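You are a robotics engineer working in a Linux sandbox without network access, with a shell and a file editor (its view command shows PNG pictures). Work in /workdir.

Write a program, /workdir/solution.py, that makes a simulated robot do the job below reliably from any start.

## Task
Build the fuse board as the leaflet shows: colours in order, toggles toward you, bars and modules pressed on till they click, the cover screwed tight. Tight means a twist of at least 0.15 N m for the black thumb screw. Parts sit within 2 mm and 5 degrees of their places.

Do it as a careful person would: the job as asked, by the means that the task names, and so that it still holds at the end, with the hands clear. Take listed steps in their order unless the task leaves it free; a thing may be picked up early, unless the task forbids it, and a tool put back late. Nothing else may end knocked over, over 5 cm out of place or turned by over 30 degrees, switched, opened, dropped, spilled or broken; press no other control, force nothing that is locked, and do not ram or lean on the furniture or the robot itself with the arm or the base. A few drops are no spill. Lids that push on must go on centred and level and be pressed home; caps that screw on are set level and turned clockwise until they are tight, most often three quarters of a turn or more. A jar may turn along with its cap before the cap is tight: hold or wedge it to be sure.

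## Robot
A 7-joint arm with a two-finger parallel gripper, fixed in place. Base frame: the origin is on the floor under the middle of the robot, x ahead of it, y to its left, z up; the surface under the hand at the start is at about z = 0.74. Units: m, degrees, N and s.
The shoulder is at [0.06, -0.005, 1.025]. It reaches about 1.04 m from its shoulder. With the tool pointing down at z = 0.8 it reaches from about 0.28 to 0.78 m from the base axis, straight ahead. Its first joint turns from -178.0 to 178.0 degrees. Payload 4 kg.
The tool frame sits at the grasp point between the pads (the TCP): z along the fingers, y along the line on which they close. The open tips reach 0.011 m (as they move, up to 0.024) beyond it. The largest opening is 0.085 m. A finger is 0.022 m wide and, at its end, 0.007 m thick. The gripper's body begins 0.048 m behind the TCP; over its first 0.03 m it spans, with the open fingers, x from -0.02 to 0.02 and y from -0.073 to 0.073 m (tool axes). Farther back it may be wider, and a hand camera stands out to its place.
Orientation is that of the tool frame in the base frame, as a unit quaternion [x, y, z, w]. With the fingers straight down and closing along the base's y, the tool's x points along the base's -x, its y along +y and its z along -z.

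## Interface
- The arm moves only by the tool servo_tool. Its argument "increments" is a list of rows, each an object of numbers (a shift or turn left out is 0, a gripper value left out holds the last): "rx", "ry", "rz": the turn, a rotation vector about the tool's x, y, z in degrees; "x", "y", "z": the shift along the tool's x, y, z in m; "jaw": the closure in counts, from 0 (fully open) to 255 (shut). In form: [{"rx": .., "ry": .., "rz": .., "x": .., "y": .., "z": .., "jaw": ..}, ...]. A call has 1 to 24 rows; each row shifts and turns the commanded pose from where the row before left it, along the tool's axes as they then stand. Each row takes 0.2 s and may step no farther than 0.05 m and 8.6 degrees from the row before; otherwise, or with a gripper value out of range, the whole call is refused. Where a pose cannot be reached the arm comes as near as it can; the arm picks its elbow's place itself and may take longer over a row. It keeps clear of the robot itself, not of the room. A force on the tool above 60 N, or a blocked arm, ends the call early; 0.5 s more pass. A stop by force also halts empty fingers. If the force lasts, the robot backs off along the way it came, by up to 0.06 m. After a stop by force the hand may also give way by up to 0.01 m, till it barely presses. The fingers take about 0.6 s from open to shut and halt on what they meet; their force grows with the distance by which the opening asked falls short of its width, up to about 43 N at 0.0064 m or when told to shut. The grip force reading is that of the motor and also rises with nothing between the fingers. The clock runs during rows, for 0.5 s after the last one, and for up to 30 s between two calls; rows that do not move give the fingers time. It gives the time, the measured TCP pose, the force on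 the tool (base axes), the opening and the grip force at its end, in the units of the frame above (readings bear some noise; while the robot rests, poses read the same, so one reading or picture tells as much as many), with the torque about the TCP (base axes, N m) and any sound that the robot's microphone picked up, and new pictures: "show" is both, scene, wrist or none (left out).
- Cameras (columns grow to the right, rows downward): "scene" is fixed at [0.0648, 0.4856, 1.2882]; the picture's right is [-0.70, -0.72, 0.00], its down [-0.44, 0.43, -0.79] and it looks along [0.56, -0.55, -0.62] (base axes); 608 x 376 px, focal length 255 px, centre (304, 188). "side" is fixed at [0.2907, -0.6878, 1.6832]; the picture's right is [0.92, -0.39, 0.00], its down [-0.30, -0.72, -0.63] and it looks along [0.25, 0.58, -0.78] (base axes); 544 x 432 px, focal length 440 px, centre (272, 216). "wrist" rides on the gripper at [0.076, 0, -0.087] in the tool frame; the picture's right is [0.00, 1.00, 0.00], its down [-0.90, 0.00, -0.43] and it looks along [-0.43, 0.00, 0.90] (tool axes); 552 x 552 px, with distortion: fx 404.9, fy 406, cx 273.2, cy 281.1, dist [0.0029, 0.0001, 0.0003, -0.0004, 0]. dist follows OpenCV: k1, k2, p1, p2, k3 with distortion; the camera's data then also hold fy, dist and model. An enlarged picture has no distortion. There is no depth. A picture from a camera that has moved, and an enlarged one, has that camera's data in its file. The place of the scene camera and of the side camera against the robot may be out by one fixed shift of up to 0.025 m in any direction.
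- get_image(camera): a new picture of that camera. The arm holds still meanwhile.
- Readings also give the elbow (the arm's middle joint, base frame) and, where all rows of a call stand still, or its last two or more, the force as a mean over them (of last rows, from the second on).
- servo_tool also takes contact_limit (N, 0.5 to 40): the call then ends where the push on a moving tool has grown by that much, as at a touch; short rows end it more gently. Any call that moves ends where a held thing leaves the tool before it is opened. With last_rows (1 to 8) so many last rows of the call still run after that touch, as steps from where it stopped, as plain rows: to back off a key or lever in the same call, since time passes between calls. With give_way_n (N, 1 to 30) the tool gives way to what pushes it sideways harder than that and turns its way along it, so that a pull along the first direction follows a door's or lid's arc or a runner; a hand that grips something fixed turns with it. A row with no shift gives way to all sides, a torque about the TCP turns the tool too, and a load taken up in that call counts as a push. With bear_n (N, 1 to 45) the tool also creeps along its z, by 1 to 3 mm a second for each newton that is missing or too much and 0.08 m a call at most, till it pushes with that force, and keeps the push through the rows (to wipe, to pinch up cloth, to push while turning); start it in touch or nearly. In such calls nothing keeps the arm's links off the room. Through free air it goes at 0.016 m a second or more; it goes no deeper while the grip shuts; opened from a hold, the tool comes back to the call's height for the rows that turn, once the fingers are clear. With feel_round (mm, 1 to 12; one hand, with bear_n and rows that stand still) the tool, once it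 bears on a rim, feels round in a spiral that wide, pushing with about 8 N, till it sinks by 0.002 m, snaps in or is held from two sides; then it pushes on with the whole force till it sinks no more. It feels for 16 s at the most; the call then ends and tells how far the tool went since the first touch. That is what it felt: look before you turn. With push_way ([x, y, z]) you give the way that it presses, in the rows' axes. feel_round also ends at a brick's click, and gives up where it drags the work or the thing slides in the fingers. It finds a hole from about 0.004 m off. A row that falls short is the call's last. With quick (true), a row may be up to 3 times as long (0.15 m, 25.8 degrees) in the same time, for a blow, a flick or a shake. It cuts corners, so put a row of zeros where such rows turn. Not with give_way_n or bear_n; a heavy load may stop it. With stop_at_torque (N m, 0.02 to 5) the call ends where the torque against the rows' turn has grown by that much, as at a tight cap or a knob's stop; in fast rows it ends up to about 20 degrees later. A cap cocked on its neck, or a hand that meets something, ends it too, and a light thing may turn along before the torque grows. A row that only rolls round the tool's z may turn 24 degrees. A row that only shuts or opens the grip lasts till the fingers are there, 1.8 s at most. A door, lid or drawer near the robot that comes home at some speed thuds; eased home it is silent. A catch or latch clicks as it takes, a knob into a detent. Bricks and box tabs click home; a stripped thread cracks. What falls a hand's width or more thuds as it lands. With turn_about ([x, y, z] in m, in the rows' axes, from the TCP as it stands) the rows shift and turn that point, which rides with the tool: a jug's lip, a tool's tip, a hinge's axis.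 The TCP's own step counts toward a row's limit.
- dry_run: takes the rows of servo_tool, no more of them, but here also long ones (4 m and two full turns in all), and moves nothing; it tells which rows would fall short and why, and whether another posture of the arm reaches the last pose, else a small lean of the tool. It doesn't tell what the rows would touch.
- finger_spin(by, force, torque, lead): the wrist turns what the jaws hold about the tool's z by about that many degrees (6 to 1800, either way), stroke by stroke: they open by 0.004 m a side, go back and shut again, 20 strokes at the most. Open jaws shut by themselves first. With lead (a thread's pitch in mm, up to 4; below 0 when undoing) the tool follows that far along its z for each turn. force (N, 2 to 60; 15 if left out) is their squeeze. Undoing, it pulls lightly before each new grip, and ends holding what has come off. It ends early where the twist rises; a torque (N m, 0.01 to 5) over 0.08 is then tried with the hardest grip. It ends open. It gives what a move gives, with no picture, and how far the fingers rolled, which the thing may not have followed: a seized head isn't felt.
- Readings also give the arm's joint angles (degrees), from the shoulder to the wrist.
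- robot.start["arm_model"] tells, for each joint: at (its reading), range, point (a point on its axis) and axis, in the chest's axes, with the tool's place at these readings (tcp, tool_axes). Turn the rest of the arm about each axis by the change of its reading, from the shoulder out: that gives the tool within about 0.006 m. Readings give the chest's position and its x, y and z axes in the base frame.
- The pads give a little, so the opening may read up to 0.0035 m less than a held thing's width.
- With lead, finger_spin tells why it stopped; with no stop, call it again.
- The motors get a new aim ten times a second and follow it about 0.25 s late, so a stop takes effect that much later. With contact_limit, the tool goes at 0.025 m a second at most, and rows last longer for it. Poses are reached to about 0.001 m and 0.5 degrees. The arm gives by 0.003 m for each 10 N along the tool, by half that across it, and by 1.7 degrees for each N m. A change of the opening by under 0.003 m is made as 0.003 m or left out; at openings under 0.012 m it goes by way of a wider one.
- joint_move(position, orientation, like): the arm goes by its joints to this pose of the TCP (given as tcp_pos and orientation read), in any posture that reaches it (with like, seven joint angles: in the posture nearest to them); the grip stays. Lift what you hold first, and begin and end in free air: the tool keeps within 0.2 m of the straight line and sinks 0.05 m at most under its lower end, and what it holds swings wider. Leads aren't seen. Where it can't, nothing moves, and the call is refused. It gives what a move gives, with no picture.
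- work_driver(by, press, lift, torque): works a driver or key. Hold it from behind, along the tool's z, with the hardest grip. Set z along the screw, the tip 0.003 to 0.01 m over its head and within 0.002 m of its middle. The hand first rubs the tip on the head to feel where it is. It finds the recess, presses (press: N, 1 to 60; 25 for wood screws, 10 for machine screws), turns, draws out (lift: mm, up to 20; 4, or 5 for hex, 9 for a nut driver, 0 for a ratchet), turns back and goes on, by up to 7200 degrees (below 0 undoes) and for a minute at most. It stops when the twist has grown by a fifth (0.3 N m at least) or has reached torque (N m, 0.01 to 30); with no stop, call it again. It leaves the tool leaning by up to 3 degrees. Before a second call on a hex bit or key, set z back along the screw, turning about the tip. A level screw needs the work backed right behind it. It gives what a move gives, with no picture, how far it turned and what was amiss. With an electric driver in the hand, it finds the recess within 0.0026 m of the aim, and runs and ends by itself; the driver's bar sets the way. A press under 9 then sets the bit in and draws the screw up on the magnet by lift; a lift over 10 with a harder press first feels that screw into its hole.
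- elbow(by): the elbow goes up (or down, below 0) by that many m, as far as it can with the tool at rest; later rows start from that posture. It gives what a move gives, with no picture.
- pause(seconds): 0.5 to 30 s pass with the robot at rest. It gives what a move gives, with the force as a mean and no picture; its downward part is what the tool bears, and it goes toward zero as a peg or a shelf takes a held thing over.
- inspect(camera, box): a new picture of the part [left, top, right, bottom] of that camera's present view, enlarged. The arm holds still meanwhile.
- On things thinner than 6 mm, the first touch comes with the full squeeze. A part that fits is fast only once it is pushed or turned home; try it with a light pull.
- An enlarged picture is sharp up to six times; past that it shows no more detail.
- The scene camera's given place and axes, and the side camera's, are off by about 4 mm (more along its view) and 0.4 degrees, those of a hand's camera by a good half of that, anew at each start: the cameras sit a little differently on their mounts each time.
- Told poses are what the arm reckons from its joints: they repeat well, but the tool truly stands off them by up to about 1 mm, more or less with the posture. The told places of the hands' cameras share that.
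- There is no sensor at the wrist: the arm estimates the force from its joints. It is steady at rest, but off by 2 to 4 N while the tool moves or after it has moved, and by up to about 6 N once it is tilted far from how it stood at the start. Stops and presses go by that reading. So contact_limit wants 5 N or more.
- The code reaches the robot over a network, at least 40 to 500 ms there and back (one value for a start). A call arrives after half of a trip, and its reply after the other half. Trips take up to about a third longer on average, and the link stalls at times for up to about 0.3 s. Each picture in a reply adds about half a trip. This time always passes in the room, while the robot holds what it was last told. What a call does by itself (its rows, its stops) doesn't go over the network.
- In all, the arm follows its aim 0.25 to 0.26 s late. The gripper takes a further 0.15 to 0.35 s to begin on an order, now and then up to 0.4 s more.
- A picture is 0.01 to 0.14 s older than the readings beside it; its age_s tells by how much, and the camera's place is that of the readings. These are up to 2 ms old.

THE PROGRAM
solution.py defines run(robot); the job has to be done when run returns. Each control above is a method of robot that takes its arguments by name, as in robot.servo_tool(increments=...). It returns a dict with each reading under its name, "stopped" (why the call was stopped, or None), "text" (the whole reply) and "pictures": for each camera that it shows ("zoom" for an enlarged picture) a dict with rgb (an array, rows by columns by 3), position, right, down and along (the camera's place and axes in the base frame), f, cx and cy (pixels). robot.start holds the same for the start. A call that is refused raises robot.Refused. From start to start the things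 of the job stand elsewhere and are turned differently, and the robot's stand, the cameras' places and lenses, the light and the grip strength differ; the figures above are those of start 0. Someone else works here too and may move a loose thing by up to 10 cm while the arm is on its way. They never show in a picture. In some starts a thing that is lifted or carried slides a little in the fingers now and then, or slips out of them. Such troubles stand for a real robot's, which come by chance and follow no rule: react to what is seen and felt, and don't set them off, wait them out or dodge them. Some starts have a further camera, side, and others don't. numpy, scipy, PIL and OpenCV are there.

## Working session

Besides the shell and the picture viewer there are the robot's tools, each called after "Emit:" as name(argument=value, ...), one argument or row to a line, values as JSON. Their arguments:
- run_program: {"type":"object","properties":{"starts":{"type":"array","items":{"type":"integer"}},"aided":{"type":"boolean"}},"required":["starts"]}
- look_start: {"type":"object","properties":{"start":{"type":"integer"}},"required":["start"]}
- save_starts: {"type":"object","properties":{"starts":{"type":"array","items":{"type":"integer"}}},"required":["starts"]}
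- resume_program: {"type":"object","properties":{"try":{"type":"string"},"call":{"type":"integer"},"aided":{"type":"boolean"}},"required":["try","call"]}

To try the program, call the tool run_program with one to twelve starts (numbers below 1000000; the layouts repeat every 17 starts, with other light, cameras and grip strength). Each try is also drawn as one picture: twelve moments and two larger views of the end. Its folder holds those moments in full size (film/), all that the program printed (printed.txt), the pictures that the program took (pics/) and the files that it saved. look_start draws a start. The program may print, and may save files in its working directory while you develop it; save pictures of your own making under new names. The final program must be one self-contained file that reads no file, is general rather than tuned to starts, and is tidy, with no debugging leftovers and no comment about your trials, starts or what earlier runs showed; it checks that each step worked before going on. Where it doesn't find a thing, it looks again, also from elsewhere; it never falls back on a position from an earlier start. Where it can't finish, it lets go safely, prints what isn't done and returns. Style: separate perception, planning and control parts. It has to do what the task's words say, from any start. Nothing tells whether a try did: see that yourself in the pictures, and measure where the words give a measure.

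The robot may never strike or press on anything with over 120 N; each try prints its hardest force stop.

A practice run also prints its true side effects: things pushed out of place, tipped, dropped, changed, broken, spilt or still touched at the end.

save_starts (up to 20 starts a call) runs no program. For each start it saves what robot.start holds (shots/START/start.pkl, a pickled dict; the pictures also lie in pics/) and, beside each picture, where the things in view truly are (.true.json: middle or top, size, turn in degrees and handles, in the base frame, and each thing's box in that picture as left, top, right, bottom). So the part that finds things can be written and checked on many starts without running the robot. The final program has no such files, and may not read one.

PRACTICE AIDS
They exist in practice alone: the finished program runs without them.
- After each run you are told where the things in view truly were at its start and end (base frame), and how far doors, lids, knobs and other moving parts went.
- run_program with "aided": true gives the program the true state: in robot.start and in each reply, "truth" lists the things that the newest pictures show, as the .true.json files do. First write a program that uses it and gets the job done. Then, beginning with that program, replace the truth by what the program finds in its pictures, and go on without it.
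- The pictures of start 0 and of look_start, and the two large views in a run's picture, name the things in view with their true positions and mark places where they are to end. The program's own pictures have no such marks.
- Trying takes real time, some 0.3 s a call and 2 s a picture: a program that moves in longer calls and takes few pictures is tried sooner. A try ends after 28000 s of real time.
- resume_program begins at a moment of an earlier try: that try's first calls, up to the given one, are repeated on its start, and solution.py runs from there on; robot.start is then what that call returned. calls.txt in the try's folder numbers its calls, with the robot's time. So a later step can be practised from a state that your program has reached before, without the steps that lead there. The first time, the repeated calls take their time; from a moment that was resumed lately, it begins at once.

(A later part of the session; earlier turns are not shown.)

```bash
cd /workdir; cat src/c_arm.py src/f_plan.py
```

```text
# ======================================================================================
# The robot's own body: gripper outline and arm kinematics
# ======================================================================================

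FULL_OPENING = 85.3 * MM
PAD_HALF_WIDTH = 11 * MM
PAD_LENGTH = 37.5 * MM


def tip_reach(opening):
    """How far the finger tips stand out beyond the TCP at this opening."""
    return math.sqrt((57.5 * MM) ** 2 - (opening / 2 - 5.7 * MM) ** 2) - 33.1 * MM


def finger_boxes(opening):
    """Both fingers with their links, in the tool frame."""
    face, tip = opening / 2 / MM, tip_reach(opening) / MM
    rows = []
    for side in (-1, 1):
        rows += [((0, side * (face + 4), tip - 19), 0, (11, 4, 19)),
                 ((0, side * (face + 10.5), tip - 22), 0, (7.5, 3, 19)),
                 ((0, side * (face + 16.6), tip - 29), side * 20.5, (9, 6, 24)),
                 ((0, side * (face + 16), tip - 49), 0, (17, 16, 10)),
                 ((0, side * (face + 77) / 2, (tip - 150) / 2), 0, (20, (71 - face) / 2, (tip + 38) / 2))]
    return boxes_from(rows)


def boxes_from(rows):
    return Boxes(np.array([r[0] for r in rows], float) * MM, np.array([turn(X, r[1]) for r in rows]),
                 np.array([r[2] for r in rows], float) * MM)


PALM_BOXES = boxes_from([((0, 0, -74), 0, (20, 45, 26)),
                         ((0, 0, -120), 0, (39, 40, 24)),
                         ((-45, 0, -103), 0, (11, 18, 20)),
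                         ((80, 0, -97), 0, (20, 22, 20)),
                         ((50, 0, -115), 0, (16, 12, 12)),
                         ((55, 0, -150), 0, (23, 46, 14)),
                         ((0, 0, -205), 0, (46, 46, 62)),
                         ((0, 0, -310), 0, (62, 62, 52))])


@functools.lru_cache(maxsize=None)
def hand_boxes(opening):
    return finger_boxes(opening) + PALM_BOXES


def lean(tools):
    """How far tool poses are from pointing straight down, in degrees."""
    return np.degrees(np.arccos(np.clip(-tools[..., 2, 2], -1, 1)))


class Arm:
    """Closed-form kinematics of the arm, near enough to judge reach and to choose a posture."""

    SWIVELS = np.radians(np.arange(-60, 61, 10))

    def __init__(self, start):
        model = start["arm_model"]
        points = np.array(model["point"]) + start["chest position"]
        self.shoulder = points[1]
        self.upper = np.linalg.norm(points[3] - points[1])
        self.fore = np.linalg.norm(points[5] - points[3])
        self.hand = np.linalg.norm(np.array(model["tcp"]) - model["point"][5])
        self.limits = np.array(model["range"])
        chain = np.eye(3)
        for angle, axis in zip(model["at"], (Z, Y, -Z, Y, -Z, Y, -Z)):
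            chain = chain @ turn(axis, angle)
        self.flange = chain.T @ np.array(model["tool_axes"]).T

    def postures(self, frames):
        """For each tool pose, the best joint angles and their strain; the strain is inf out of reach."""
        frames = np.asarray(frames).reshape(-1, 4, 4)
        wrist = frames[:, :3, 3] - self.hand * frames[:, :3, 2] - self.shoulder
        span = np.linalg.norm(wrist, axis=1)
        spare = self.upper + self.fore - span
        line = unit(wrist)
        across = unit(np.cross(Z, line))
        along = np.minimum((self.upper ** 2 - self.fore ** 2 + span ** 2) / (2 * span), self.upper)
        out = np.sqrt(self.upper ** 2 - along ** 2)
        elbow = (along[:, None] * line)[:, None] + out[:, None, None] * (
            np.cos(self.SWIVELS)[:, None] * np.cross(line, across)[:, None]
            + np.sin(self.SWIVELS)[:, None] * across[:, None])
        q1, q2, first = self._swing(unit(elbow))
        q3, q4, second = self._swing(np.einsum("fsji,fsj->fsi", first, unit(wrist[:, None] - elbow)))
        rest = (first @ second).swapaxes(-1, -2) @ (frames[:, None, :3, :3] @ self.flange.T)
        q5, q6, third = self._swing(rest[..., 2])
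        roll = third.swapaxes(-1, -2) @ rest
        q7 = np.arctan2(roll[..., 1, 0], roll[..., 0, 0])
        joints = np.degrees(np.stack([q1, q2, -q3, q4, -q5, q6, -q7], -1))
        leaning_back = abs(joints[..., 2:3]) > 90
        joints = np.where(leaning_back, wrap(joints * (1, -1, 1, 1, 1, 1, 1) + (180, 0, 180, 0, 0, 0, 0)), joints)
        flipped = wrap(joints * (1, 1, 1, 1, 1, -1, 1) + (0, 0, 0, 0, 180, 0, 180))
        joints = np.where(abs(joints[..., 4:5]) > 125, flipped, joints)
        room = np.minimum(joints - self.limits[:, 0], self.limits[:, 1] - joints)
        strain = ((np.maximum(1 - room / (30, 20, 30, 15, 60, 15, 50), 0) ** 2).sum(-1) * 2
                  + (joints[..., 2] / 90) ** 2 * 0.5 + self.SWIVELS ** 2 * 1.2
                  + np.clip(1 - joints[..., 5] / 30, 0, 1) ** 2 * 1.5
                  + (np.maximum(1 - spare / 0.04, 0) ** 2)[:, None])
        strain[(room < (6, 6, 6, 3, 30, 4, 12)).any(-1) | (spare < 0.006)[:, None]] = np.inf
        best = strain.argmin(1)
        rows = np.arange(len(frames))
        return joints[rows, best], strain[rows, best]

    def strain(self, frames):
        return self.postures(frames)[1]

    @staticmethod
    def _swing(direction):
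        """The turns about z and then y that take z onto the direction, and their rotation."""
        about_z = np.arctan2(direction[..., 1], direction[..., 0])
        about_y = np.arccos(np.clip(direction[..., 2], -1, 1))
        side = np.stack([-np.sin(about_z), np.cos(about_z), 0 * about_z], -1)
        return about_z, about_y, np.stack([np.cross(side, direction), side, direction], -1)


# ======================================================================================
# Planning: how things can be held
# ======================================================================================

def pinches(kind):
    """Pairs of opposite faces to hold a thing by: the axis across them, their box in mm, and a cost."""
    half = kind.shape.corners[:, 0].max() / MM
    if kind in MODULES:
        return [(1, (half, 22.5, (42, 68)), 0), (0, (half, 22.5, (6, 68)), 0),
                (2, (half, (22.5, 39), (0, 42)), 0.6), (2, (half, (-39, -22.5), (0, 42)), 0.6)]
    if kind in BARS:
        return [(1, (20, 7, (1, 14)), 0), (1, (20, 3.65, (15, 21.6)), 0.3), (2, (16, 3, (0, 23.2)), 0.3),
                (0, (38.5, 3.65, (15, 21.6)), 0.3), (0, (42, 6.5, (0.5, 14.5)), 0.8)]
    return {BLANK: [(1, (half, 22.5, (42, 68)), 0), (0, (half, 22.5, (6, 68)), 0), (1, (half, 27, (6, 42)), 0.2),
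                    (2, (half, 17, (6, 70)), 0.4)],
            ENTRY: [(0, (15, 7, (0, 25.7)), 0), (1, (15, 7, (0, 25.7)), 0), (2, (15, 7, (0, 25.7)), 0.2)],
            COMB: [(0, (15, 4.8, (7, 20)), 0), (1, (15, 4.8, (0, 20)), 0)],
            SCREW: [(0, (12.5, 3, (0, 11.3)), 0)],
            COVER: [(1, (40, (18, 32), (36.6, 52.6)), 0), (1, (50, (-84, -45.3), (14, 36.6)), 0.5)],
            CASE: [(1, (30, (RAIL_Y - 17.5, RAIL_Y + 17.5), (22, 30.5)), 0)]}[kind]


def rests(kind):
    """The turns in which a thing stays put on the mat."""
    upright, on_faces, on_sides = [np.eye(3)], [turn(X, 90), turn(X, -90)], [turn(Y, 90), turn(Y, -90)]
    if kind in MODULES or kind is BLANK:
        return upright + on_sides
    if kind is ENTRY:
        return upright + on_faces + on_sides
    if kind is SCREW:
        return [turn(X, 70), turn(X, -70)]
    return upright if kind in (COVER, CASE) else on_faces


class Grips:
    """Ways to hold a thing: tool poses in the thing's frame, the widths held, and how poor each is."""

    def __init__(self, frames, widths, costs):
        self.frames, self.widths, self.costs = np.asarray(frames), np.asarray(widths), np.asarray(costs)

    def __len__(self):
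        return len(self.costs)

    def __getitem__(self, chosen):
        chosen = np.atleast_1d(chosen)
        return Grips(self.frames[chosen], self.widths[chosen], self.costs[chosen])


def pinch_grips(kind, axis, box, cost):
    """The grips on one pair of faces, from all round and at several depths."""
    ranges = np.array([(-r, r) if np.isscalar(r) else r for r in box], float) * MM
    width, across = ranges[axis, 1] - ranges[axis, 0], np.eye(3)[axis]
    ticks = [[low / 2 + high / 2] if k == axis else np.arange(low + MM / 2, high, MM) for k, (low, high) in enumerate(ranges)]
    face = np.stack(np.meshgrid(*ticks), -1).reshape(-1, 3)
    centre, weight = face.mean(0), kind.shape.filling.mean(0)
    heavy = kind in (CASE, COVER)
    rows = []
    for angle in range(0, 360, 15):
        ahead = turn(across, angle) @ np.eye(3)[axis - 1]
        side = np.cross(across, ahead)
        depths, offsets = (face - centre) @ ahead, (face - centre) @ side
        for offset in np.array((0, 2.5, -2.5, 5, -5, 8, -8, 12, -12, 17, -17)) * MM:
            beside = abs(offsets - offset) < PAD_HALF_WIDTH
            if not beside.any():
                continue
            for tip in depths[beside].min() + np.array((4.5, 6, 8, 10, 12.5, 15.5, 19, 23, 28)) * MM:
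                held = beside & (depths < tip)
                area = held.sum()
                if area < 14 or tip > depths[beside].max() + 6 * MM:
                    continue
                lever = weight - face[held].mean(0)
                lever = abs(lever @ side) * (4 if heavy else 1) + 0.3 * abs(lever @ ahead)
                poor = (cost + 3 * math.exp(-area / 40) + math.exp(-area / 200) + lever / 0.04
                        + 0.6 * (offsets[held].mean() - offset) ** 2 / PAD_HALF_WIDTH ** 2)
                point = centre + offset * side + (tip - tip_reach(width)) * ahead
                rows += [(pose(point, np.c_[s * side, s * across, ahead]), round(width, 4), poor) for s in SIDES]
    return Grips(*zip(*rows))


@functools.lru_cache(maxsize=None)
def grips_of(kind):
    """All grips in which nothing of the hand but its pads touches the thing."""
    rows = []
    for pinch in pinches(kind):
        grips = pinch_grips(kind, *pinch)
        width = grips.widths[0]
        room = hand_boxes(width + 1.2 * MM).clearance(grips.frames, kind.shape.boxes, 2 * MM)
        grips = grips[room > 0.5 * MM]
        for twin in kind.symmetries[:12] if kind.round else [np.eye(4)]:
            rows += zip(twin @ grips.frames, grips.widths, grips.costs)
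    grips = Grips(*zip(*rows))
    return grips[grips.costs < grips.costs.min() + 0.7] if kind.round else grips


# ======================================================================================
# Planning: routes through free air
# ======================================================================================

ARM_AXIS = np.array((0.06, 0.0, 0.0))
CAMERA_AWAY = np.diag([1.0, -1, -1])
TABLE_BOX = Boxes(np.array([(0.6, 0, TABLE_Z - 0.1)]), np.eye(3)[None], np.array([(1, 1.5, 0.1)]))
CRUISE_Z = TABLE_Z + 0.115


def polar(tool):
    """A tool pose as bearing, radius, height, lean and roll; the roll's seam is where the wrist's is."""
    place = tool[:3, 3] - ARM_AXIS
    bearing = math.atan2(place[1], place[0])
    rotation = turn(Z, -math.degrees(bearing)) @ tool[:3, :3]
    swing = unit(np.cross(-Z, rotation[:, 2])) * math.radians(lean(tool))
    roll = CAMERA_AWAY @ Rotation.from_rotvec(-swing).as_matrix() @ rotation
    return np.r_[bearing, math.hypot(*place[:2]), place[2], swing[:2], math.atan2(roll[1, 0], roll[0, 0])]


def unpolar(values):
    values = np.atleast_2d(values)
    bearing = Rotation.from_rotvec(values[:, :1] * Z).as_matrix()
    tools = np.tile(np.eye(4), (len(values), 1, 1))
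    tools[:, :3, :3] = (bearing @ Rotation.from_rotvec(np.c_[values[:, 3:5], np.zeros(len(values))]).as_matrix()
                        @ CAMERA_AWAY @ Rotation.from_rotvec(values[:, 5:] * Z).as_matrix())
    tools[:, :3, 3] = bearing[:, :, 0] * values[:, 1:2] + values[:, 2:3] * Z + ARM_AXIS
    return tools


def sweep(start, goal, shift, angle, eased=False):
    """Tool poses from one to the other, round the arm's axis, in steps of about this size at most."""
    first, change = polar(start), polar(goal) - polar(start)
    length = np.linalg.norm(change[:3] * (max(first[1], first[1] + change[1]), 1, 1))
    turning = math.degrees(np.linalg.norm(change[3:5]) + abs(change[5] - change[0]) + 0.3 * abs(change[0]))
    count = max(1, math.ceil(max(length / shift, turning / angle)))
    steps = np.r_[0.35, 0.7, np.ones(count - 1), 0.6, 0.25] if eased else np.ones(count)
    return unpolar(first + np.outer(np.cumsum(steps) / steps.sum(), change))


def backed(tools, distance):
    return tools @ pose((0, 0, -distance))


class Hold:
    """A thing in the hand: its pose in the tool frame, and the width held."""

    def __init__(self, thing, frame, width):
        self.thing, self.frame, self.width = thing, frame, width

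    @property
    def grip(self):
        return Grips([inverse(self.frame)], [self.width], [0.0])

    @property
    def boxes(self):
        return self.thing.shape.boxes.at(self.frame)


class Router:
    """Finds ways on which the hand, and what it holds, keeps clear of all known things."""

    def __init__(self, arm, scene):
        self.arm, self.scene = arm, scene

    def obstacles(self, *left_out):
        return self.scene.obstacles(*left_out) + TABLE_BOX

    def via(self, tool, height, radius):
        """The pose above a tool pose, drawn in to a radius and as far as the arm's reach asks."""
        values = np.tile(polar(tool), (12, 1))
        values[:, 2] = max(height, tool[2, 3])
        values[:, 1] = min(radius, values[0, 1]) - 0.012 * np.arange(12)
        tools = unpolar(values)
        return tools[np.isfinite(self.arm.strain(tools)).argmax()]

    def route(self, start, goal, opening, hold=None, low=False):
        """The corners of a clear way, or None. Long ways keep above all things, unless `low`."""
        boxes = hand_boxes(round(opening, 3)) + (hold.boxes if hold else Boxes.none())
        obstacles = self.obstacles(hold and hold.thing)
        ends = boxes.clearance([start, goal], obstacles)
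        far = np.linalg.norm(start[:2, 3] - goal[:2, 3]) > 0.1 and not low
        hanging = max(tool[2, 3] - boxes.at(tool).lowest() for tool in (start, goal))
        base = max(start[2, 3], goal[2, 3], CRUISE_Z + hanging if far else 0)
        direct = [[goal]] if not far or min(start[2, 3], goal[2, 3]) > CRUISE_Z + hanging else []
        detours = ([self.via(tool, base + lift, r) for tool, r in ((start, 1), (start, radius), (goal, radius), (goal, 1))] + [goal]
                   for lift in (0, 0.015, 0.03, 0.05, 0.08, 0.12, 0.17) for radius in (1, 0.55, 0.44, 0.38, 0.32))
        for way in itertools.chain(direct, detours):
            corners = [start]
            for corner in way:
                if not np.allclose(corner, corners[-1], atol=3e-4):
                    corners.append(corner)
            if len(corners) == 1:
                return [goal]
            tools = np.concatenate([sweep(a, b, 0.008, 3) for a, b in zip(corners, corners[1:])])
            away = np.linalg.norm(tools[:, None, :3, 3] - np.array([start, goal])[:, :3, 3], axis=2)
            wanted = np.minimum((ends - 1.5 * MM + 0.1 * away).min(1), 0.012)
            if (boxes.clearance(tools, obstacles) >= wanted).all() and self._in_reach(tools[away.min(1) > 0.03]):
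                return corners[1:]
        return None

    def _in_reach(self, tools):
        return not len(tools) or np.isfinite(self.arm.strain(tools[::3])).mean() > 0.85

    def viewpoints(self, thing, mount, start, count, before=(), toward=None):
        """Tool poses from which the camera sees a thing well, from sides that differ."""
        middle, distance = thing.middle, 0.165 + 0.8 * thing.shape.radius
        tools, sides = [], []
        for slant, azimuth in [(0, 0)] + list(itertools.product((18, 33, 48), range(0, 360, 30))):
            side = turn(Z, azimuth) @ turn(Y, slant) @ Z
            swing = turn(turn(Z, azimuth) @ Y, slant) @ turn(Z, heading(middle))
            for roll in (0, 45, -45, 90, -90, 125, -125):
                camera = pose(middle + distance * side, swing @ turn(Z, roll) @ np.c_[-Y, -X, -Z] @ turn(X, -7))
                tools.append(camera @ inverse(mount))
                sides.append(side)
        tools, sides = np.array(tools), np.array(sides)
        costs = self.arm.strain(tools) + (lean(tools) / 60) ** 2
        usable = np.isfinite(costs) & (lean(tools) < 68)
        tools, sides, costs = tools[usable], sides[usable], costs[usable]
        costs[hand_boxes(FULL_OPENING).clearance(tools, self.obstacles(), 0.03) < 0.022] = np.inf
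        probes = carry(thing.frame, thing.shape.filling[:40])
        for side in np.unique(sides, axis=0):
            costs[(sides == side).all(1)] += 4 * self.scene.hidden(middle + distance * side, probes, thing).mean()
        if toward is not None:
            costs += 5 * (1 - sides @ toward)
        chosen, taken = [], [unit(eye - middle) for eye in before]
        values = np.array([polar(tool) for tool in tools]).reshape(-1, 6)
        while len(chosen) < count and np.isfinite(costs).any():
            travel = abs(values - polar(chosen[-1] if chosen else start)) @ (0.5, 1, 1, 0.15, 0.15, 0.35)
            alike = sum(np.exp(-(np.degrees(np.arccos(np.clip(sides @ side, -1, 1))) / 38) ** 2) for side in taken)
            k = (costs + travel + 3 * alike + 0.8 * (sides[:, 2] > 0.9)).argmin()
            chosen.append(tools[k])
            taken.append(sides[k])
            costs[k] = np.inf
        return chosen


# ======================================================================================
# Planning: from where a thing lies to its seat, by way of the mat if it has to be turned
# ======================================================================================

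REGRASP_COST = 2.5
MOST_LEAN = 63
LEAST_GAP = 2.5 * MM


def opened(width, gap_per_side):
    return round(min(width + 2 * gap_per_side, FULL_OPENING), 4)


def crowding(room):
    """The cost of passing something this closely."""
    return np.where(room > 0.4 * MM, 1.5 * np.exp(-room / (1.5 * MM)), np.inf)


class Planner:
    """Chooses grips, and places to set things down."""

    def __init__(self, router):
        self.router, self.arm, self.scene = router, router.arm, router.scene

    def hand_costs(self, frame, grips, obstacles, rise=0.03):
        """What each grip costs on a thing at this pose, where the hand comes or goes along its own
        axis, and rises or sinks with the thing."""
        tools = frame @ grips.frames
        costs = np.where(lean(tools) < MOST_LEAN, 0.7 * (lean(tools) / 45) ** 2, np.inf)
        live = np.flatnonzero(np.isfinite(costs))
        costs[live] += np.maximum(self.arm.strain(tools[live]), self.arm.strain(raised(tools[live], 0.02)))
        for width in np.unique(grips.widths):
            room = np.full(len(grips), 0.008)
            wide = opened(width, LEAST_GAP)
            for opening, poses in [(width, tools), (wide, tools), (wide, backed(tools, 0.012)), (wide, backed(tools, 0.035)),
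                                   (width, raised(tools, rise / 2)), (width, raised(tools, rise))]:
                live = np.flatnonzero(np.isfinite(costs) & (grips.widths == width) & (room > 0))
                room[live] = np.minimum(room[live], hand_boxes(opening).clearance(poses[live], obstacles, 0.008))
            costs += np.where(grips.widths == width, crowding(room), 0)
        return costs

    def seat_costs(self, thing, grips, seat):
        """For each grip, the cost of seating the thing with it and the seat's best twin."""
        twins = [seat.frame @ twin for twin in thing.kind.symmetries[::2 if thing.kind.round else 1]]
        obstacles = self.router.obstacles(thing)
        costs = np.array([self.hand_costs(twin, grips, obstacles) for twin in twins])
        costs += seat.upright * (lean(twins[0] @ grips.frames) / 45) ** 2
        return costs.min(0), np.array(twins)[costs.argmin(0)]

    def rest_costs(self, kind, grips):
        """For each way to rest on the bare mat, the cost of each grip."""
        rows = []
        for rotation in rests(kind):
            tools = lying(kind, rotation, (0.5, 0)) @ grips.frames
            room = np.zeros(len(grips))
            for width in np.unique(grips.widths):
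                live = (grips.widths == width) & (lean(tools) < MOST_LEAN)
                room[live] = np.minimum(*(hand_boxes(opening).clearance(tools[live], TABLE_BOX, 0.008)
                                          for opening in (width, opened(width, LEAST_GAP))))
            rows.append(crowding(room - 0.5 * MM) + 0.7 * (lean(tools) / 45) ** 2 + 2 * (lean(tools) > 50))
        return np.array(rows)

    def outlook(self, thing, seat):
        """For each rest, the cost of getting from it to the seat with each grip; and seating costs."""
        grips = grips_of(thing.kind)
        seating, resting = self.seat_costs(thing, grips, seat)[0], self.rest_costs(thing.kind, grips)
        onward = grips.costs + resting + seating
        for _ in range(3):
            onward = grips.costs + resting + np.minimum(seating, (resting + REGRASP_COST + onward.min(1)[:, None]).min(0))
        return onward, seating, resting

    def choose_grip(self, thing, seat, shunned=()):
        """The grip that leads to the seat most easily, and how wide to open for it; or None."""
        grips, obstacles = grips_of(thing.kind), self.router.obstacles(thing)
        onward, seating, resting = self.outlook(thing, seat)
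        costs = grips.costs + np.minimum(seating, (resting + REGRASP_COST + onward.min(1)[:, None]).min(0))
        for frame in shunned:
            costs += 2 * (np.einsum("nij,ij->n", thing.frame[:3, :3] @ grips.frames[:, :3, :3], frame[:3, :3]) > 2.95)
        live = np.flatnonzero(np.isfinite(costs))
        costs[live] += self.hand_costs(thing.frame, grips[live], obstacles)
        if not np.isfinite(costs).any():
            return None
        grip = grips[costs.argmin()]
        return grip, self.widest(thing.frame @ grip.frames[0], grip.widths[0], obstacles)

    @staticmethod
    def widest(tool, width, obstacles):
        """How far the fingers may open round a thing without coming near others."""
        tools = [backed(tool, distance) for distance in (0, 0.012, 0.035)]
        openings = [opened(width, gap_mm * MM) for gap_mm in (LEAST_GAP / MM, 4, 6, 8)]
        rooms = [hand_boxes(opening).clearance(tools, obstacles, 3 * MM).min() for opening in openings]
        return max(opening for opening, room in zip(openings, rooms) if room >= rooms[0] - 0.2 * MM)

    def destination(self, hold, seat):
        """Where to take a held thing: (its pose, True) if that is the seat, else a rest on the mat."""
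        thing, grip = hold.thing, hold.grip
        onward = self.outlook(thing, seat)[0]
        seating, twin = self.seat_costs(thing, grip, seat)
        resting = self.rest_costs(thing.kind, grip)[:, 0] + REGRASP_COST + onward.min(1)
        for k in np.argsort(resting):
            if seating[0] > resting[k] + 0.5:
                frame = self.rest_place(hold, rests(thing.kind)[k], onward[k])
                if frame is not None:
                    return frame, False
        return (twin[0], True) if np.isfinite(seating[0]) else (self.any_rest(hold), False)

    def any_rest(self, hold):
        """A place on the mat for a held thing, at worst as it hangs from an upright hand."""
        rotations = rests(hold.thing.kind) + [CAMERA_AWAY @ hold.frame[:3, :3]]
        return next((frame for frame in (self.rest_place(hold, r) for r in rotations) if frame is not None), None)

    def rest_place(self, hold, rotation, onward=None):
        """A free place and heading at which to set a thing down, so that it can be taken up again."""
        kind, obstacles = hold.thing.kind, self.router.obstacles(hold.thing)
        spots = area_grid(0.04, ((0.32, 0.70), (-0.52, 0.53))).reshape(-1, 3)
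        spots = spots[self.scene.table.holds(spots[:, :2], 0.6 * kind.shape.radius + 0.04)]
        post = Boxes(np.array([(0, 0, 0.06)]), np.eye(3)[None], np.array([(0.001, 0.001, 0.058)]))
        free = post.clearance([pose(spot) for spot in spots], self.scene.obstacles(hold.thing), 0.3) - 0.6 * kind.shape.radius
        spot_costs = 2 * np.exp(-free / 0.04) + 1.5 * np.linalg.norm(spots[:, :2] - (0.46, 0), axis=1)
        best = np.argsort(spot_costs)[:24]
        frames = np.array([lying(kind, turn(Z, yaw) @ rotation, spots[k]) for k in best for yaw in range(0, 360, 20)])
        costs = np.repeat(spot_costs[best], 18)
        costs[kind.shape.outline.clearance(frames, self.scene.obstacles(hold.thing)) < 0.012] = np.inf
        following = [] if onward is None else [grips_of(kind)[onward.argmin()]]
        for grip in [hold.grip] + following:
            each = Grips(frames @ grip.frames[0], np.repeat(grip.widths, len(frames)), costs)
            turned_round = Grips(each.frames @ turned(Z, 180), each.widths, costs)
            options = [each] if grip not in following else [each, turned_round]
            costs = costs + np.min([self.hand_costs(np.eye(4), option, obstacles) for option in options], axis=0)
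        return frames[costs.argmin()] if np.isfinite(costs).any() else None

    def case_places(self):
        """Poses for the case in which it faces the robot within easy reach, the best first."""
        case = self.scene.case
        spots = area_grid(0.01, ((0.40, 0.59), (-0.25, 0.25))).reshape(-1, 3)
        frames = np.array([pose(spot, turn(Z, -90)) for spot in spots])
        fixed = case.shape.outline.clearance(frames, self.scene.obstacles(case), 0.03)
        loose = sum(np.exp(-case.shape.outline.clearance(frames, part.boxes, 0.15) / 0.03)
                    for part in self.scene.others(*self.scene.large))
        costs = ((spots[:, 0] - 0.55) / 0.05) ** 2 + (spots[:, 1] / 0.3) ** 2 + np.exp(-fixed / 0.006) * 4 + loose
        order = np.argsort(costs)
        return frames[order[(fixed[order] > 6 * MM) & self.scene.table.holds(spots[order, :2], 0.11)]]


def lying(kind, rotation, spot):
    """The pose of a thing turned so, with its middle over a spot of the mat and touching it."""
    place = np.r_[spot[:2], TABLE_Z] - rotation @ kind.shape.middle * (1, 1, 0)
    return pose(place - Z * (kind.shape.hull @ rotation[2]).min(), rotation)
```

```bash
cd /workdir; cat src/d_vision.py
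```

```text
# ======================================================================================
# Perception: pictures, and the fitting of shapes to their colours and edges
# ======================================================================================

# How each shade looks to the camera, in light and in shadow.
SHADES = {
    "mat": [(150, 178, 154), (112, 140, 114), (62, 84, 62), (186, 206, 190)],
    "wood": [(180, 148, 106), (222, 194, 142), (122, 88, 46), (196, 176, 140), (76, 54, 26), (130, 106, 74)],
    "light": [(230, 228, 224), (196, 194, 194), (180, 182, 192), (190, 182, 168)],
    "grey": [(150, 142, 128), (130, 130, 134), (116, 106, 92)],
    "dark": [(78, 78, 82), (46, 45, 44), (20, 19, 16), (66, 62, 54)],
    "red": [(200, 52, 50), (226, 92, 84), (120, 24, 20)],
    "orange": [(236, 140, 50), (240, 172, 90), (190, 96, 20)],
    "yellow": [(232, 214, 70), (238, 228, 120), (180, 150, 30)],
    "green": [(50, 150, 64), (120, 200, 130), (24, 92, 30)],
    "teal": [(60, 176, 178), (110, 200, 200), (24, 110, 110)],
    "blue": [(66, 110, 206), (120, 160, 226), (32, 60, 130)],
    "purple": [(140, 70, 190), (184, 134, 216), (84, 36, 116)],
}

# How well each colour of a surface agrees with each shade seen in its place.
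AGREEMENT = {
    "mat": {"mat": 1, "dark": 0.35},
    "wood": {"wood": 1, "dark": 0.4, "grey": 0.25, "orange": 0.5, "yellow": 0.3},
    "white": {"light": 1, "grey": 1, "dark": 0.35, "wood": 0.3, "mat": 0.1},
    "grey": {"light": 0.9, "grey": 1, "dark": 0.85, "mat": 0.1, "wood": 0.1},
    "black": {"dark": 1, "grey": 0.6},
    "steel": {"light": 1, "grey": 1, "dark": 0.8, "wood": 0.5, "mat": 0.5},
    "brass": {"yellow": 1, "wood": 0.9, "orange": 0.9, "light": 0.7, "dark": 0.5, "grey": 0.4},
    "copper": {"orange": 1, "wood": 1, "red": 0.7, "light": 0.7, "yellow": 0.5, "dark": 0.3},
    "red": {"red": 1, "orange": 0.3, "dark": 0.1},
    "orange": {"orange": 1, "wood": 0.3, "red": 0.3},
    "yellow": {"yellow": 1, "wood": 0.2},
    "green": {"green": 1, "mat": 0.15, "dark": 0.1},
    "teal": {"teal": 1, "mat": 0.1},
    "blue": {"blue": 1, "dark": 0.1},
    "purple": {"purple": 1},
    "anything": dict.fromkeys(SHADES, 1),
}
COLOURS = list(AGREEMENT) + ["own"]
AGREES = np.array([[row.get(shade, 0) for shade in SHADES] for row in AGREEMENT.values()], np.float32)
MAT_RGB = np.array((146, 170, 146))
EDGE_BINS = 6


def shade_features(rgb):
    rgb = np.asarray(rgb, np.float32)
    level = rgb.max(-1) + 25
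    return np.stack([(rgb[..., 0] - rgb[..., 1]) / level, (rgb[..., 1] - rgb[..., 2]) / level, 0.2 * np.log(level)], -1)


def classify(rgb):
    samples = shade_features([sample for samples in SHADES.values() for sample in samples])
    shade = np.array([k for k, samples in enumerate(SHADES.values()) for _ in samples], np.uint8)
    return shade[(shade_features(rgb) @ samples.T - (samples ** 2).sum(1) / 2).argmax(-1)]


def palette(kind):
    """Colour numbers of a shape's solids as they are on this kind of thing."""
    return np.array([*range(len(AGREEMENT)), COLOURS.index(kind.colour or "anything")], np.uint8)


class Canvas:
    """A camera's depth map and colour map, into which shapes are drawn."""

    def __init__(self, size, focal, centre):
        self.size, self.focal, self.centre = size, focal, centre
        self.across, self.down = ((np.arange(size, dtype=np.float32) - np.float32(c)) / np.float32(focal) for c in centre)
        self.depth = np.full((size, size), np.inf, np.float32)
        self.colour = np.zeros((size, size), np.uint8)

    def draw(self, shape, seen_at):
        """Draws a shape whose pose in the camera's frame is `seen_at`."""
        for solid in shape.solids:
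            corners = carry(seen_at, solid.corners)
            if corners[:, 2].max() < 0.01:
                continue
            pixels = corners[:, :2] / np.maximum(corners[:, 2:], 0.002) * self.focal + self.centre
            (left, top), (right, bottom) = np.clip([pixels.min(0), pixels.max(0) + 1], 0, self.size).astype(int)
            if left == right or top == bottom:
                continue
            normals = solid.planes[:, :3] @ seen_at[:3, :3].T
            heights = solid.planes[:, 3] - normals @ seen_at[:3, 3]
            slopes = (-normals / np.where(abs(heights) < 1e-7, 1e-7, heights)[:, None]).astype(np.float32)
            nearness = (slopes[:, 0, None] * self.across[left:right])[:, None] + (
                slopes[:, 1, None] * self.down[top:bottom] + slopes[:, 2, None])[:, :, None]
            enter = nearness[heights > 0].min(0, initial=np.inf)
            depth = self.depth[top:bottom, left:right]
            hit = (enter > nearness[heights <= 0].max(0, initial=0)) & (enter > 1 / depth) & (enter < 200)
            depth[hit] = 1 / enter[hit]
            self.colour[top:bottom, left:right][hit] = COLOURS.index(solid.colour)


class Picture:
    """One picture of the hand's camera. Its maps of shade, edge and depth are at half size."""

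    def __init__(self, rgb, frame, focal, centre, tool, opening, gains=1.0):
        self.rgb, self.frame, self.focal, self.centre = rgb, frame, focal, np.array(centre, float)
        self.tool, self.opening, self.gains = tool, opening, gains
        self.size = len(rgb) // 2
        self.eye = frame[:3, 3]
        self._layers = {}

    def project(self, points):
        """Pixels and depths of points in the base frame."""
        local = (points - self.eye) @ self.frame[:3, :3]
        depth = np.maximum(local[..., 2], 0.002)
        return local[..., :2] / depth[..., None] * self.focal + self.centre, depth

    def cells(self, pixels):
        """Flat indices into the half-size maps, and which pixels lie within the picture."""
        cell = ((pixels + 0.5) / 2).astype(np.int32)
        inside = ((cell > 0) & (cell < self.size - 1)).all(-1)
        return np.where(inside, cell[..., 1] * self.size + cell[..., 0], 0), inside

    def shows(self, point, margin=0.0):
        pixel, depth = self.project(point)
        return (abs(pixel - self.size) < self.size + (margin * self.focal / depth)[..., None]).all(-1) & (depth > 0.02)

    def canvas(self):
        return Canvas(self.size, self.focal / 2, (self.centre - 0.5) / 2)

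    def small(self):
        small = cv2.resize(self.rgb, (self.size, self.size), interpolation=cv2.INTER_AREA)
        return cv2.GaussianBlur(small, (0, 0), 0.5)

    def shades(self):
        return classify(self.small * np.float32(self.gains))

    def edge_distances(self):
        """For each direction of an edge, the distance to the nearest one, in quarters of a cell."""
        toned = cv2.LUT(self.small, TONE.astype(np.uint8))
        dx, dy = (cv2.Sobel(toned, cv2.CV_16S, *order) for order in ((1, 0), (0, 1)))
        edges = cv2.Canny(dx, dy, 40, 80, L2gradient=True) > 0
        dx, dy = dx.astype(np.float32), dy.astype(np.float32)
        direction = np.arctan2(2 * (dx * dy).sum(-1), (dx * dx - dy * dy).sum(-1)) / 2 * EDGE_BINS / math.pi
        maps = []
        for k in range(EDGE_BINS):
            alike = abs((direction - k + EDGE_BINS / 2) % EDGE_BINS - EDGE_BINS / 2) < 0.9
            distance = cv2.distanceTransform((~(edges & alike)).astype(np.uint8), cv2.DIST_L2, 3)
            maps.append(np.minimum(distance * 4, 255).astype(np.uint8).ravel())
        return np.array(maps)

    def finger_depth(self):
        canvas = self.canvas()
        if self.opening is not None:
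            canvas.draw(finger_shape(round(self.opening, 3)), inverse(self.frame) @ self.tool)
        return canvas.depth

    def layer(self, thing):
        """The cells that a thing covers, with its depth and colour there."""
        key = thing.frame.tobytes()
        if self._layers.get(thing, (None,))[0] != key:
            canvas = self.canvas()
            if self.shows(thing.middle, 1.5 * thing.shape.radius):
                canvas.draw(thing.shape, inverse(self.frame) @ thing.frame)
            cells = np.flatnonzero(canvas.depth < np.inf).astype(np.int32)
            self._layers[thing] = key, (cells, canvas.depth.flat[cells], palette(thing.kind)[canvas.colour.flat[cells]])
        return self._layers[thing][1]

    def edges_near(self, pixels, along, reach):
        """The way to the likeliest edge across from each point, in pixels, and that edge's contrast."""
        normal = along[:, ::-1] * (1, -1)
        steps = np.arange(-reach - 2, reach + 3)
        line = (pixels[:, None] + steps[:, None] * normal[:, None]).astype(np.float32)
        profile = sum(TONE[cv2.remap(self.rgb, line + np.float32(k * along[:, None]), None, cv2.INTER_LINEAR,
                                     borderMode=cv2.BORDER_REPLICATE)] for k in (-3, -1.5, 0, 1.5, 3)) / 5
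        slope = ndimage.gaussian_filter1d(profile, 0.9, axis=1, order=1, mode="nearest")[:, 1:-1]
        slope = np.sqrt((slope ** 2).sum(-1))
        before, here, after = slope[:, :-2], slope[:, 1:-1], slope[:, 2:]
        peak = (here > before) & (here >= after) & (here > 2)
        offset = steps[2:-2] + peak * 0.5 * (before - after) / np.minimum(before - 2 * here + after, -1e-6)
        merit = peak * here / (here + 8) * np.exp(-(offset / reach) ** 2)
        best = np.arange(len(merit)), merit.argmax(1)
        return normal, offset[best], (peak * here)[best]


# A tone curve that lifts the contrast within dark things.
TONE = (255 * ((np.arange(256) + 6) / 261) ** 0.7).astype(np.float32)


@functools.lru_cache(maxsize=None)
def finger_shape(opening):
    boxes = finger_boxes(opening).grown(0.5 * MM)
    signs = np.array(list(itertools.product(SIDES, repeat=3)))
    return Shape([Solid((centre + (signs * half) @ axes.T) / MM, "anything")
                  for centre, axes, half in zip(boxes.centres, boxes.axes, boxes.halves)], 0.1)


class View:
    """A picture together with what is expected in it: the table, the known things and the fingers."""

    def __init__(self, picture, things, table):
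        self.picture = picture
        canvas = picture.canvas()
        rays = np.stack(np.broadcast_arrays(canvas.across, canvas.down[:, None], np.float32(1)), -1).reshape(-1, 3)
        rays = rays @ picture.frame[:3, :3].T.astype(np.float32)
        depth = np.float32(TABLE_Z - picture.eye[2]) / np.minimum(rays[:, 2], -1e-3)
        on_table = table.holds(picture.eye[:2] + rays[:, :2] * depth[:, None])
        colour = np.where(on_table, COLOURS.index("mat"), COLOURS.index("anything"))
        depth += 0.01
        for thing in things:
            cells, near, paint = picture.layer(thing)
            front = near < depth[cells]
            depth[cells[front]], colour[cells[front]] = near[front], paint[front]
        self.shades = picture.shades.ravel()
        self.explained = AGREES[colour, self.shades]
        self.depth = cv2.erode(np.minimum(depth.reshape(canvas.depth.shape), picture.finger_depth),
                               np.ones((3, 3), np.uint8)).ravel()

    def in_sight(self, points):
        """The cells at which points appear, whether nothing known hides them, and their depths."""
        pixels, depth = self.picture.project(points)
        cells, inside = self.picture.cells(pixels)
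        return cells, inside & (depth < self.depth[cells] + 3 * MM), depth


class Table:
    """The outline of the mat, as half planes."""

    def __init__(self, corners):
        self.planes = ConvexHull(corners).equations

    def holds(self, points, margin=0.0):
        inside = np.ones(points.shape[:-1], bool)
        for a, b, c in self.planes:
            inside &= points[..., 0] * a + points[..., 1] * b < -c - margin
        return inside


def visible_edges(shape, eye):
    """The edge points of a shape that show from an eye in its frame, and which are on its outline."""
    facing = np.einsum("nki,ni->nk", shape.edge_normals, unit(eye - shape.edge_points))
    outline = facing[:, 0] * facing[:, 1] < 0
    chosen = np.flatnonzero(np.where(shape.edge_sharp, facing.max(1) > 0.05, outline))
    chosen = chosen[~shape.hides(eye, shape.edge_points[chosen])]
    return chosen, outline[chosen]


class Aspects:
    """Samples of a shape's faces and edges as it looks from each side, worked out when first needed."""

    COUNT = 160

    def __init__(self, shape):
        self.shape = shape
        self.ready = np.zeros(7 ** 3, bool)
        self.faces, self.edges, self.along = np.zeros((3, 7 ** 3, self.COUNT, 3), np.float32)
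        self.colours = np.zeros((7 ** 3, self.COUNT), np.uint8)
        self.face_weights = np.zeros((7 ** 3, self.COUNT), np.float32)

    def index(self, directions):
        steps = np.round(3 * directions / abs(directions).max(1, keepdims=True)).astype(int)
        index = (steps + 3) @ (49, 7, 1)
        for k in np.unique(index[~self.ready[index]]):
            self._work_out(k)
        return index

    def _work_out(self, k):
        shape, random = self.shape, np.random.default_rng(k)
        look = -unit(np.array(np.unravel_index(k, (7, 7, 7))) - 3 + (0.02, 0.03, 0.05))
        right = unit(np.cross(look, (0.48, 0.6, 0.64)))
        distance = 0.25 + shape.radius
        camera = pose(shape.middle - distance * look, np.c_[right, np.cross(look, right), look])
        canvas = Canvas(64, 30 * distance / shape.radius, (31.5, 31.5))
        canvas.draw(shape, inverse(camera))
        rows, columns = np.nonzero(canvas.depth < np.inf)
        colours = canvas.colour[rows, columns]
        share = np.bincount(colours)[colours] ** -0.4 * np.where(colours == COLOURS.index("own"), 1.5, 1)
        picks = np.searchsorted(np.cumsum(share) / share.sum(), (np.arange(self.COUNT) * 0.618034 + 0.3) % 1)
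        rows, columns = rows[picks], columns[picks]
        rays = np.c_[canvas.across[columns], canvas.down[rows], np.ones(self.COUNT)]
        self.faces[k] = carry(camera, rays * canvas.depth[rows, columns, None])
        self.colours[k] = colours[picks]
        self.face_weights[k] = len(colours) / canvas.focal ** 2 * distance ** 2 / shape.radius ** 2
        chosen, outline = visible_edges(shape, camera[:3, 3])
        share = np.linalg.norm(np.cross(shape.edge_along[chosen], look), axis=1) * (1 + outline)
        picks = chosen[np.searchsorted(np.cumsum(share) / share.sum(), (np.arange(self.COUNT) * 0.618034 + random.random()) % 1)]
        self.edges[k], self.along[k] = shape.edge_points[picks], shape.edge_along[picks]
        self.ready[k] = True


aspects_of = functools.lru_cache(maxsize=None)(Aspects)


def compare(kind, frames, views, samples, blur):
    """For many poses at once: the share of the thing in sight, how well its colours agree, how much
    of the pictures it explains that nothing else does, and how near its edges lie to seen ones."""
    aspects, colours = aspects_of(kind.shape), palette(kind)
    turns, places = frames[:, :3, :3].astype(np.float32), frames[:, None, :3, 3].astype(np.float32)
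    sums = np.zeros((7, len(frames)))
    for view in views:
        picture = view.picture
        near = np.flatnonzero(picture.shows(turns @ kind.shape.middle + places[:, 0], kind.shape.radius))
        if not len(near):
            continue
        back, place = turns[near].transpose(0, 2, 1), places[near]
        index = aspects.index((back @ (picture.eye - place[:, 0])[..., None])[..., 0] - kind.shape.middle)
        cells, seen, _ = view.in_sight(aspects.faces[index, :samples] @ back + place)
        agrees = AGREES[colours[aspects.colours[index, :samples]], view.shades[cells]] * seen
        size = aspects.face_weights[index, 0]
        sums[:4, near] += (seen.mean(1), agrees.mean(1), size * (agrees - view.explained[cells] * seen).mean(1), size * seen.mean(1))
        if blur:
            points = aspects.edges[index, :samples] @ back + place
            cells, seen, depth = view.in_sight(points)
            normal = np.cross(points - picture.eye, aspects.along[index, :samples] @ back) @ picture.frame[:3, :2]
            bins = np.round(np.arctan2(normal[..., 1], normal[..., 0]) * EDGE_BINS / math.pi).astype(int) % EDGE_BINS
            apart = picture.edge_distances[bins, cells] / (4 + 2 * blur * picture.focal / depth)
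            sums[4:6, near] += (seen.mean(1), (np.exp(-apart ** 2) * seen).mean(1))
    sight = sums[0] + 0.3
    return sums[0], sums[1] / sight, sums[2] / (sums[3] + 0.3 * sums[3] / np.maximum(sums[0], 1e-6) + 1e-6), sums[5] / (sums[4] + 0.3)


def likeness(kind, frames, views, samples=48, blur=None):
    _, agreement, news, edges = compare(kind, frames, views, samples, blur)
    sunk = np.maximum(TABLE_Z - (frames[:, 2, :3] @ kind.shape.hull.T).min(1) - frames[:, 2, 3] - 2 * MM, 0)
    return agreement + news + edges - 20 * sunk


FREE = np.array([0.02, 0.02, 0.02, 0.5, 0.5, 0.5])
STANDING = np.array([0.02, 0.02, 0.0005, 0.001, 0.001, 0.5])
NESTED = np.array([0.002, 0.002, 0.001, 0.02, 0.02, 0.03])


class Fit:
    """A pose fitted to the edges in some views, with measures of how well it accounts for them.

    `slack` tells how far it may shift and turn from the guess, along the axes of the frame `axes`."""

    def __init__(self, kind, guess, views, slack=FREE, axes=None, reaches=(4, 2.5, 1.5, 0.8, 0.5)):
        self.kind, self.frame = kind, guess
        self.axes = pose(carry(guess, kind.shape.middle), guess[:3, :3]) if axes is None else axes
        self.views = [v for v in views if v.picture.shows(carry(guess, kind.shape.middle), kind.shape.radius)]
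        self.stiffness = np.diag(np.r_[slack, [0.3 * MM] * 3 * len(self.views)] ** -2.0)
        self.state = np.zeros(len(self.stiffness))
        self.support, self.spread = 0.0, np.array(slack)
        for reach in reaches:
            self._improve(guess, reach * MM)
        self.sight, self.agreement, self.news, _ = (
            float(value[0]) for value in compare(kind, self.frame[None], self.views, Aspects.COUNT, None))
        self.marked = self._marks_agree()
        self.score = self.agreement + self.news + 2 * self.support + 0.5 * self.marked

    def as_seen_in(self, picture):
        """The pose with the small shift that suits one picture, as the arm stood for it."""
        k = next((k for k, view in enumerate(self.views) if view.picture is picture), None)
        return self.frame if k is None else pose(self.state[6 + 3 * k:9 + 3 * k]) @ self.frame

    def _marks_agree(self):
        """The share of the thing's own colour that shows where it should."""
        aspects, own, agreeing, seen = aspects_of(self.kind.shape), COLOURS.index("own"), 0.0, 0.0
        if self.kind.colour is None:
            return 1.0
        for view in self.views:
            k = aspects.index(carry(inverse(self.frame), view.picture.eye[None]) - self.kind.shape.middle)[0]
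            cells, shown, _ = view.in_sight(carry(self.frame, aspects.faces[k, aspects.colours[k] == own]))
            agreeing += AGREES[palette(self.kind)[own], view.shades[cells[shown]]].sum()
            seen += shown.sum()
        return float(agreeing / (seen + 2))

    def _improve(self, guess, reach):
        rows = [self._measure(k, reach) for k in range(len(self.views))]
        rows = [row for row in rows if row is not None]
        if not rows:
            return
        slopes, misses, weights, scales, fine, counts = (np.concatenate(column) for column in zip(*rows))
        step = np.zeros(len(self.state))
        for _ in range(6):
            trust = weights / (1 + ((misses - slopes @ step) / scales) ** 2) ** 2 / scales ** 2
            normal = slopes.T @ (slopes * trust[:, None]) + self.stiffness
            step = np.linalg.solve(normal, slopes.T @ (trust * misses) - self.stiffness @ self.state)
        self.state += step
        self.frame = self.axes @ untwist(self.state[:6]) @ inverse(self.axes) @ guess
        self.spread = np.sqrt(np.diag(np.linalg.inv(normal))[:6])
        self.support = float((fine * np.exp(-((misses - slopes @ step) / scales) ** 2 / 2) * counts).sum() / (counts.sum() + 10))

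    def _measure(self, k, reach):
        """How far the seen edges lie from the shape's in one view, and how the unknowns move them."""
        view, shape = self.views[k], self.kind.shape
        picture, own = view.picture, slice(6 + 3 * k, 9 + 3 * k)
        frame = pose(self.state[own]) @ self.frame
        chosen, outline = visible_edges(shape, carry(inverse(frame), picture.eye))
        points = carry(frame, shape.edge_points[chosen])
        _, seen, depth = view.in_sight(points)
        if seen.sum() < 8:
            return None
        chosen, outline, points, depth = chosen[seen], outline[seen], points[seen], depth[seen]
        pixels = picture.project(points)[0]
        along = picture.project(points + 0.1 * MM * shape.edge_along[chosen] @ frame[:3, :3].T)[0] - pixels
        length = np.linalg.norm(along, axis=1) * depth / (0.1 * MM * picture.focal)
        scale = picture.focal / np.median(depth)
        reach = int(np.clip(round(reach * scale), 2, 30))
        normal, misses, contrast = picture.edges_near(pixels, unit(along), reach)
        push = np.c_[normal * picture.focal, -((pixels - picture.centre) * normal).sum(1)] / depth[:, None]
        push = push @ picture.frame[:3, :3].T
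        centre = carry(self.axes, self.state[:3])
        slopes = np.zeros((len(points), len(self.state)))
        slopes[:, :3] = push @ self.axes[:3, :3]
        slopes[:, 3:6] = np.cross(points - centre, push) @ self.axes[:3, :3]
        slopes[:, own] = push
        counts = np.minimum(length, 1) * (1 + outline)
        weights = counts * contrast / (contrast + 6) * min(1, 60 / len(points))
        return slopes, misses, weights, np.full(len(points), max(0.8, reach / 3)), contrast / (contrast + 2), counts


def spun(frames, middle, shifts, turns):
    """Poses shifted and turned about a body's middle, both along the base's axes."""
    out = frames.copy()
    out[:, :3, :3] = Rotation.from_rotvec(turns).as_matrix() @ frames[:, :3, :3]
    out[:, :3, 3] += shifts + (frames[:, :3, :3] - out[:, :3, :3]) @ middle
    return out


def distinct(kind, frames, scores, count, apart):
    """The indices of the best poses, leaving out those that lie close to a better one."""
    order = np.argsort(-scores)[:30 * count]
    marks = np.array([[0, 0, 0], [0, 0, 1], [0, 0, 0] if kind.round else [1, 0, 0]]) * kind.shape.radius * 0.6
    spots = [np.einsum("nij,mj->nmi", frames[order, :3, :3], carry(s, marks + kind.shape.middle))
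             + frames[order, None, :3, 3] for s in kind.symmetries[:1 if kind.round else None]]
    free, kept = np.ones(len(order), bool), []
    while free.any() and len(kept) < count:
        k = free.argmax()
        kept.append(order[k])
        for twin in spots:
            free &= np.linalg.norm(twin - spots[0][k], axis=2).max(1) > apart
    return np.array(kept)


def search(kind, frames, views, shift, angle, standing=False, keep=4):
    """Fits from the most promising of many rough poses, which may be off by `shift` and `angle`."""
    random = np.random.default_rng(1)
    scores = np.concatenate([likeness(kind, frames[k:k + 2000], views, 40) for k in range(0, len(frames), 2000)])
    mask = np.array([1, 1, 0, 0, 0, 1]) if standing else np.ones(6)
    for count, scale in ((40, 1), (30, 0.8), (20, 0.6), (14, 0.45), (10, 0.33), (8, 0.25), (8, 0.18)):
        frames = frames[distinct(kind, frames, scores, count, 2 * shift * max(scale, 0.5))]
        tries = 400 // count
        noise = random.normal(size=(len(frames), tries, 6)) * mask * scale * np.repeat((shift, math.radians(angle)), 3)
        noise *= random.random((len(frames), tries, 6)) < 0.6
        noise[:, 0] = 0
        noise = noise.reshape(-1, 6)
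        frames = spun(np.repeat(frames, tries, 0), kind.shape.middle, noise[:, :3], noise[:, 3:])
        scores = likeness(kind, frames, views, 48 if scale > 0.5 else 96, shift * scale * 0.6)
        best = scores.reshape(-1, tries).argmax(1) + np.arange(0, len(scores), tries)
        frames, scores = frames[best], scores[best]
    return [Fit(kind, frame, views, STANDING if standing else FREE)
            for frame in frames[distinct(kind, frames, scores, keep, shift / 2)]]
```

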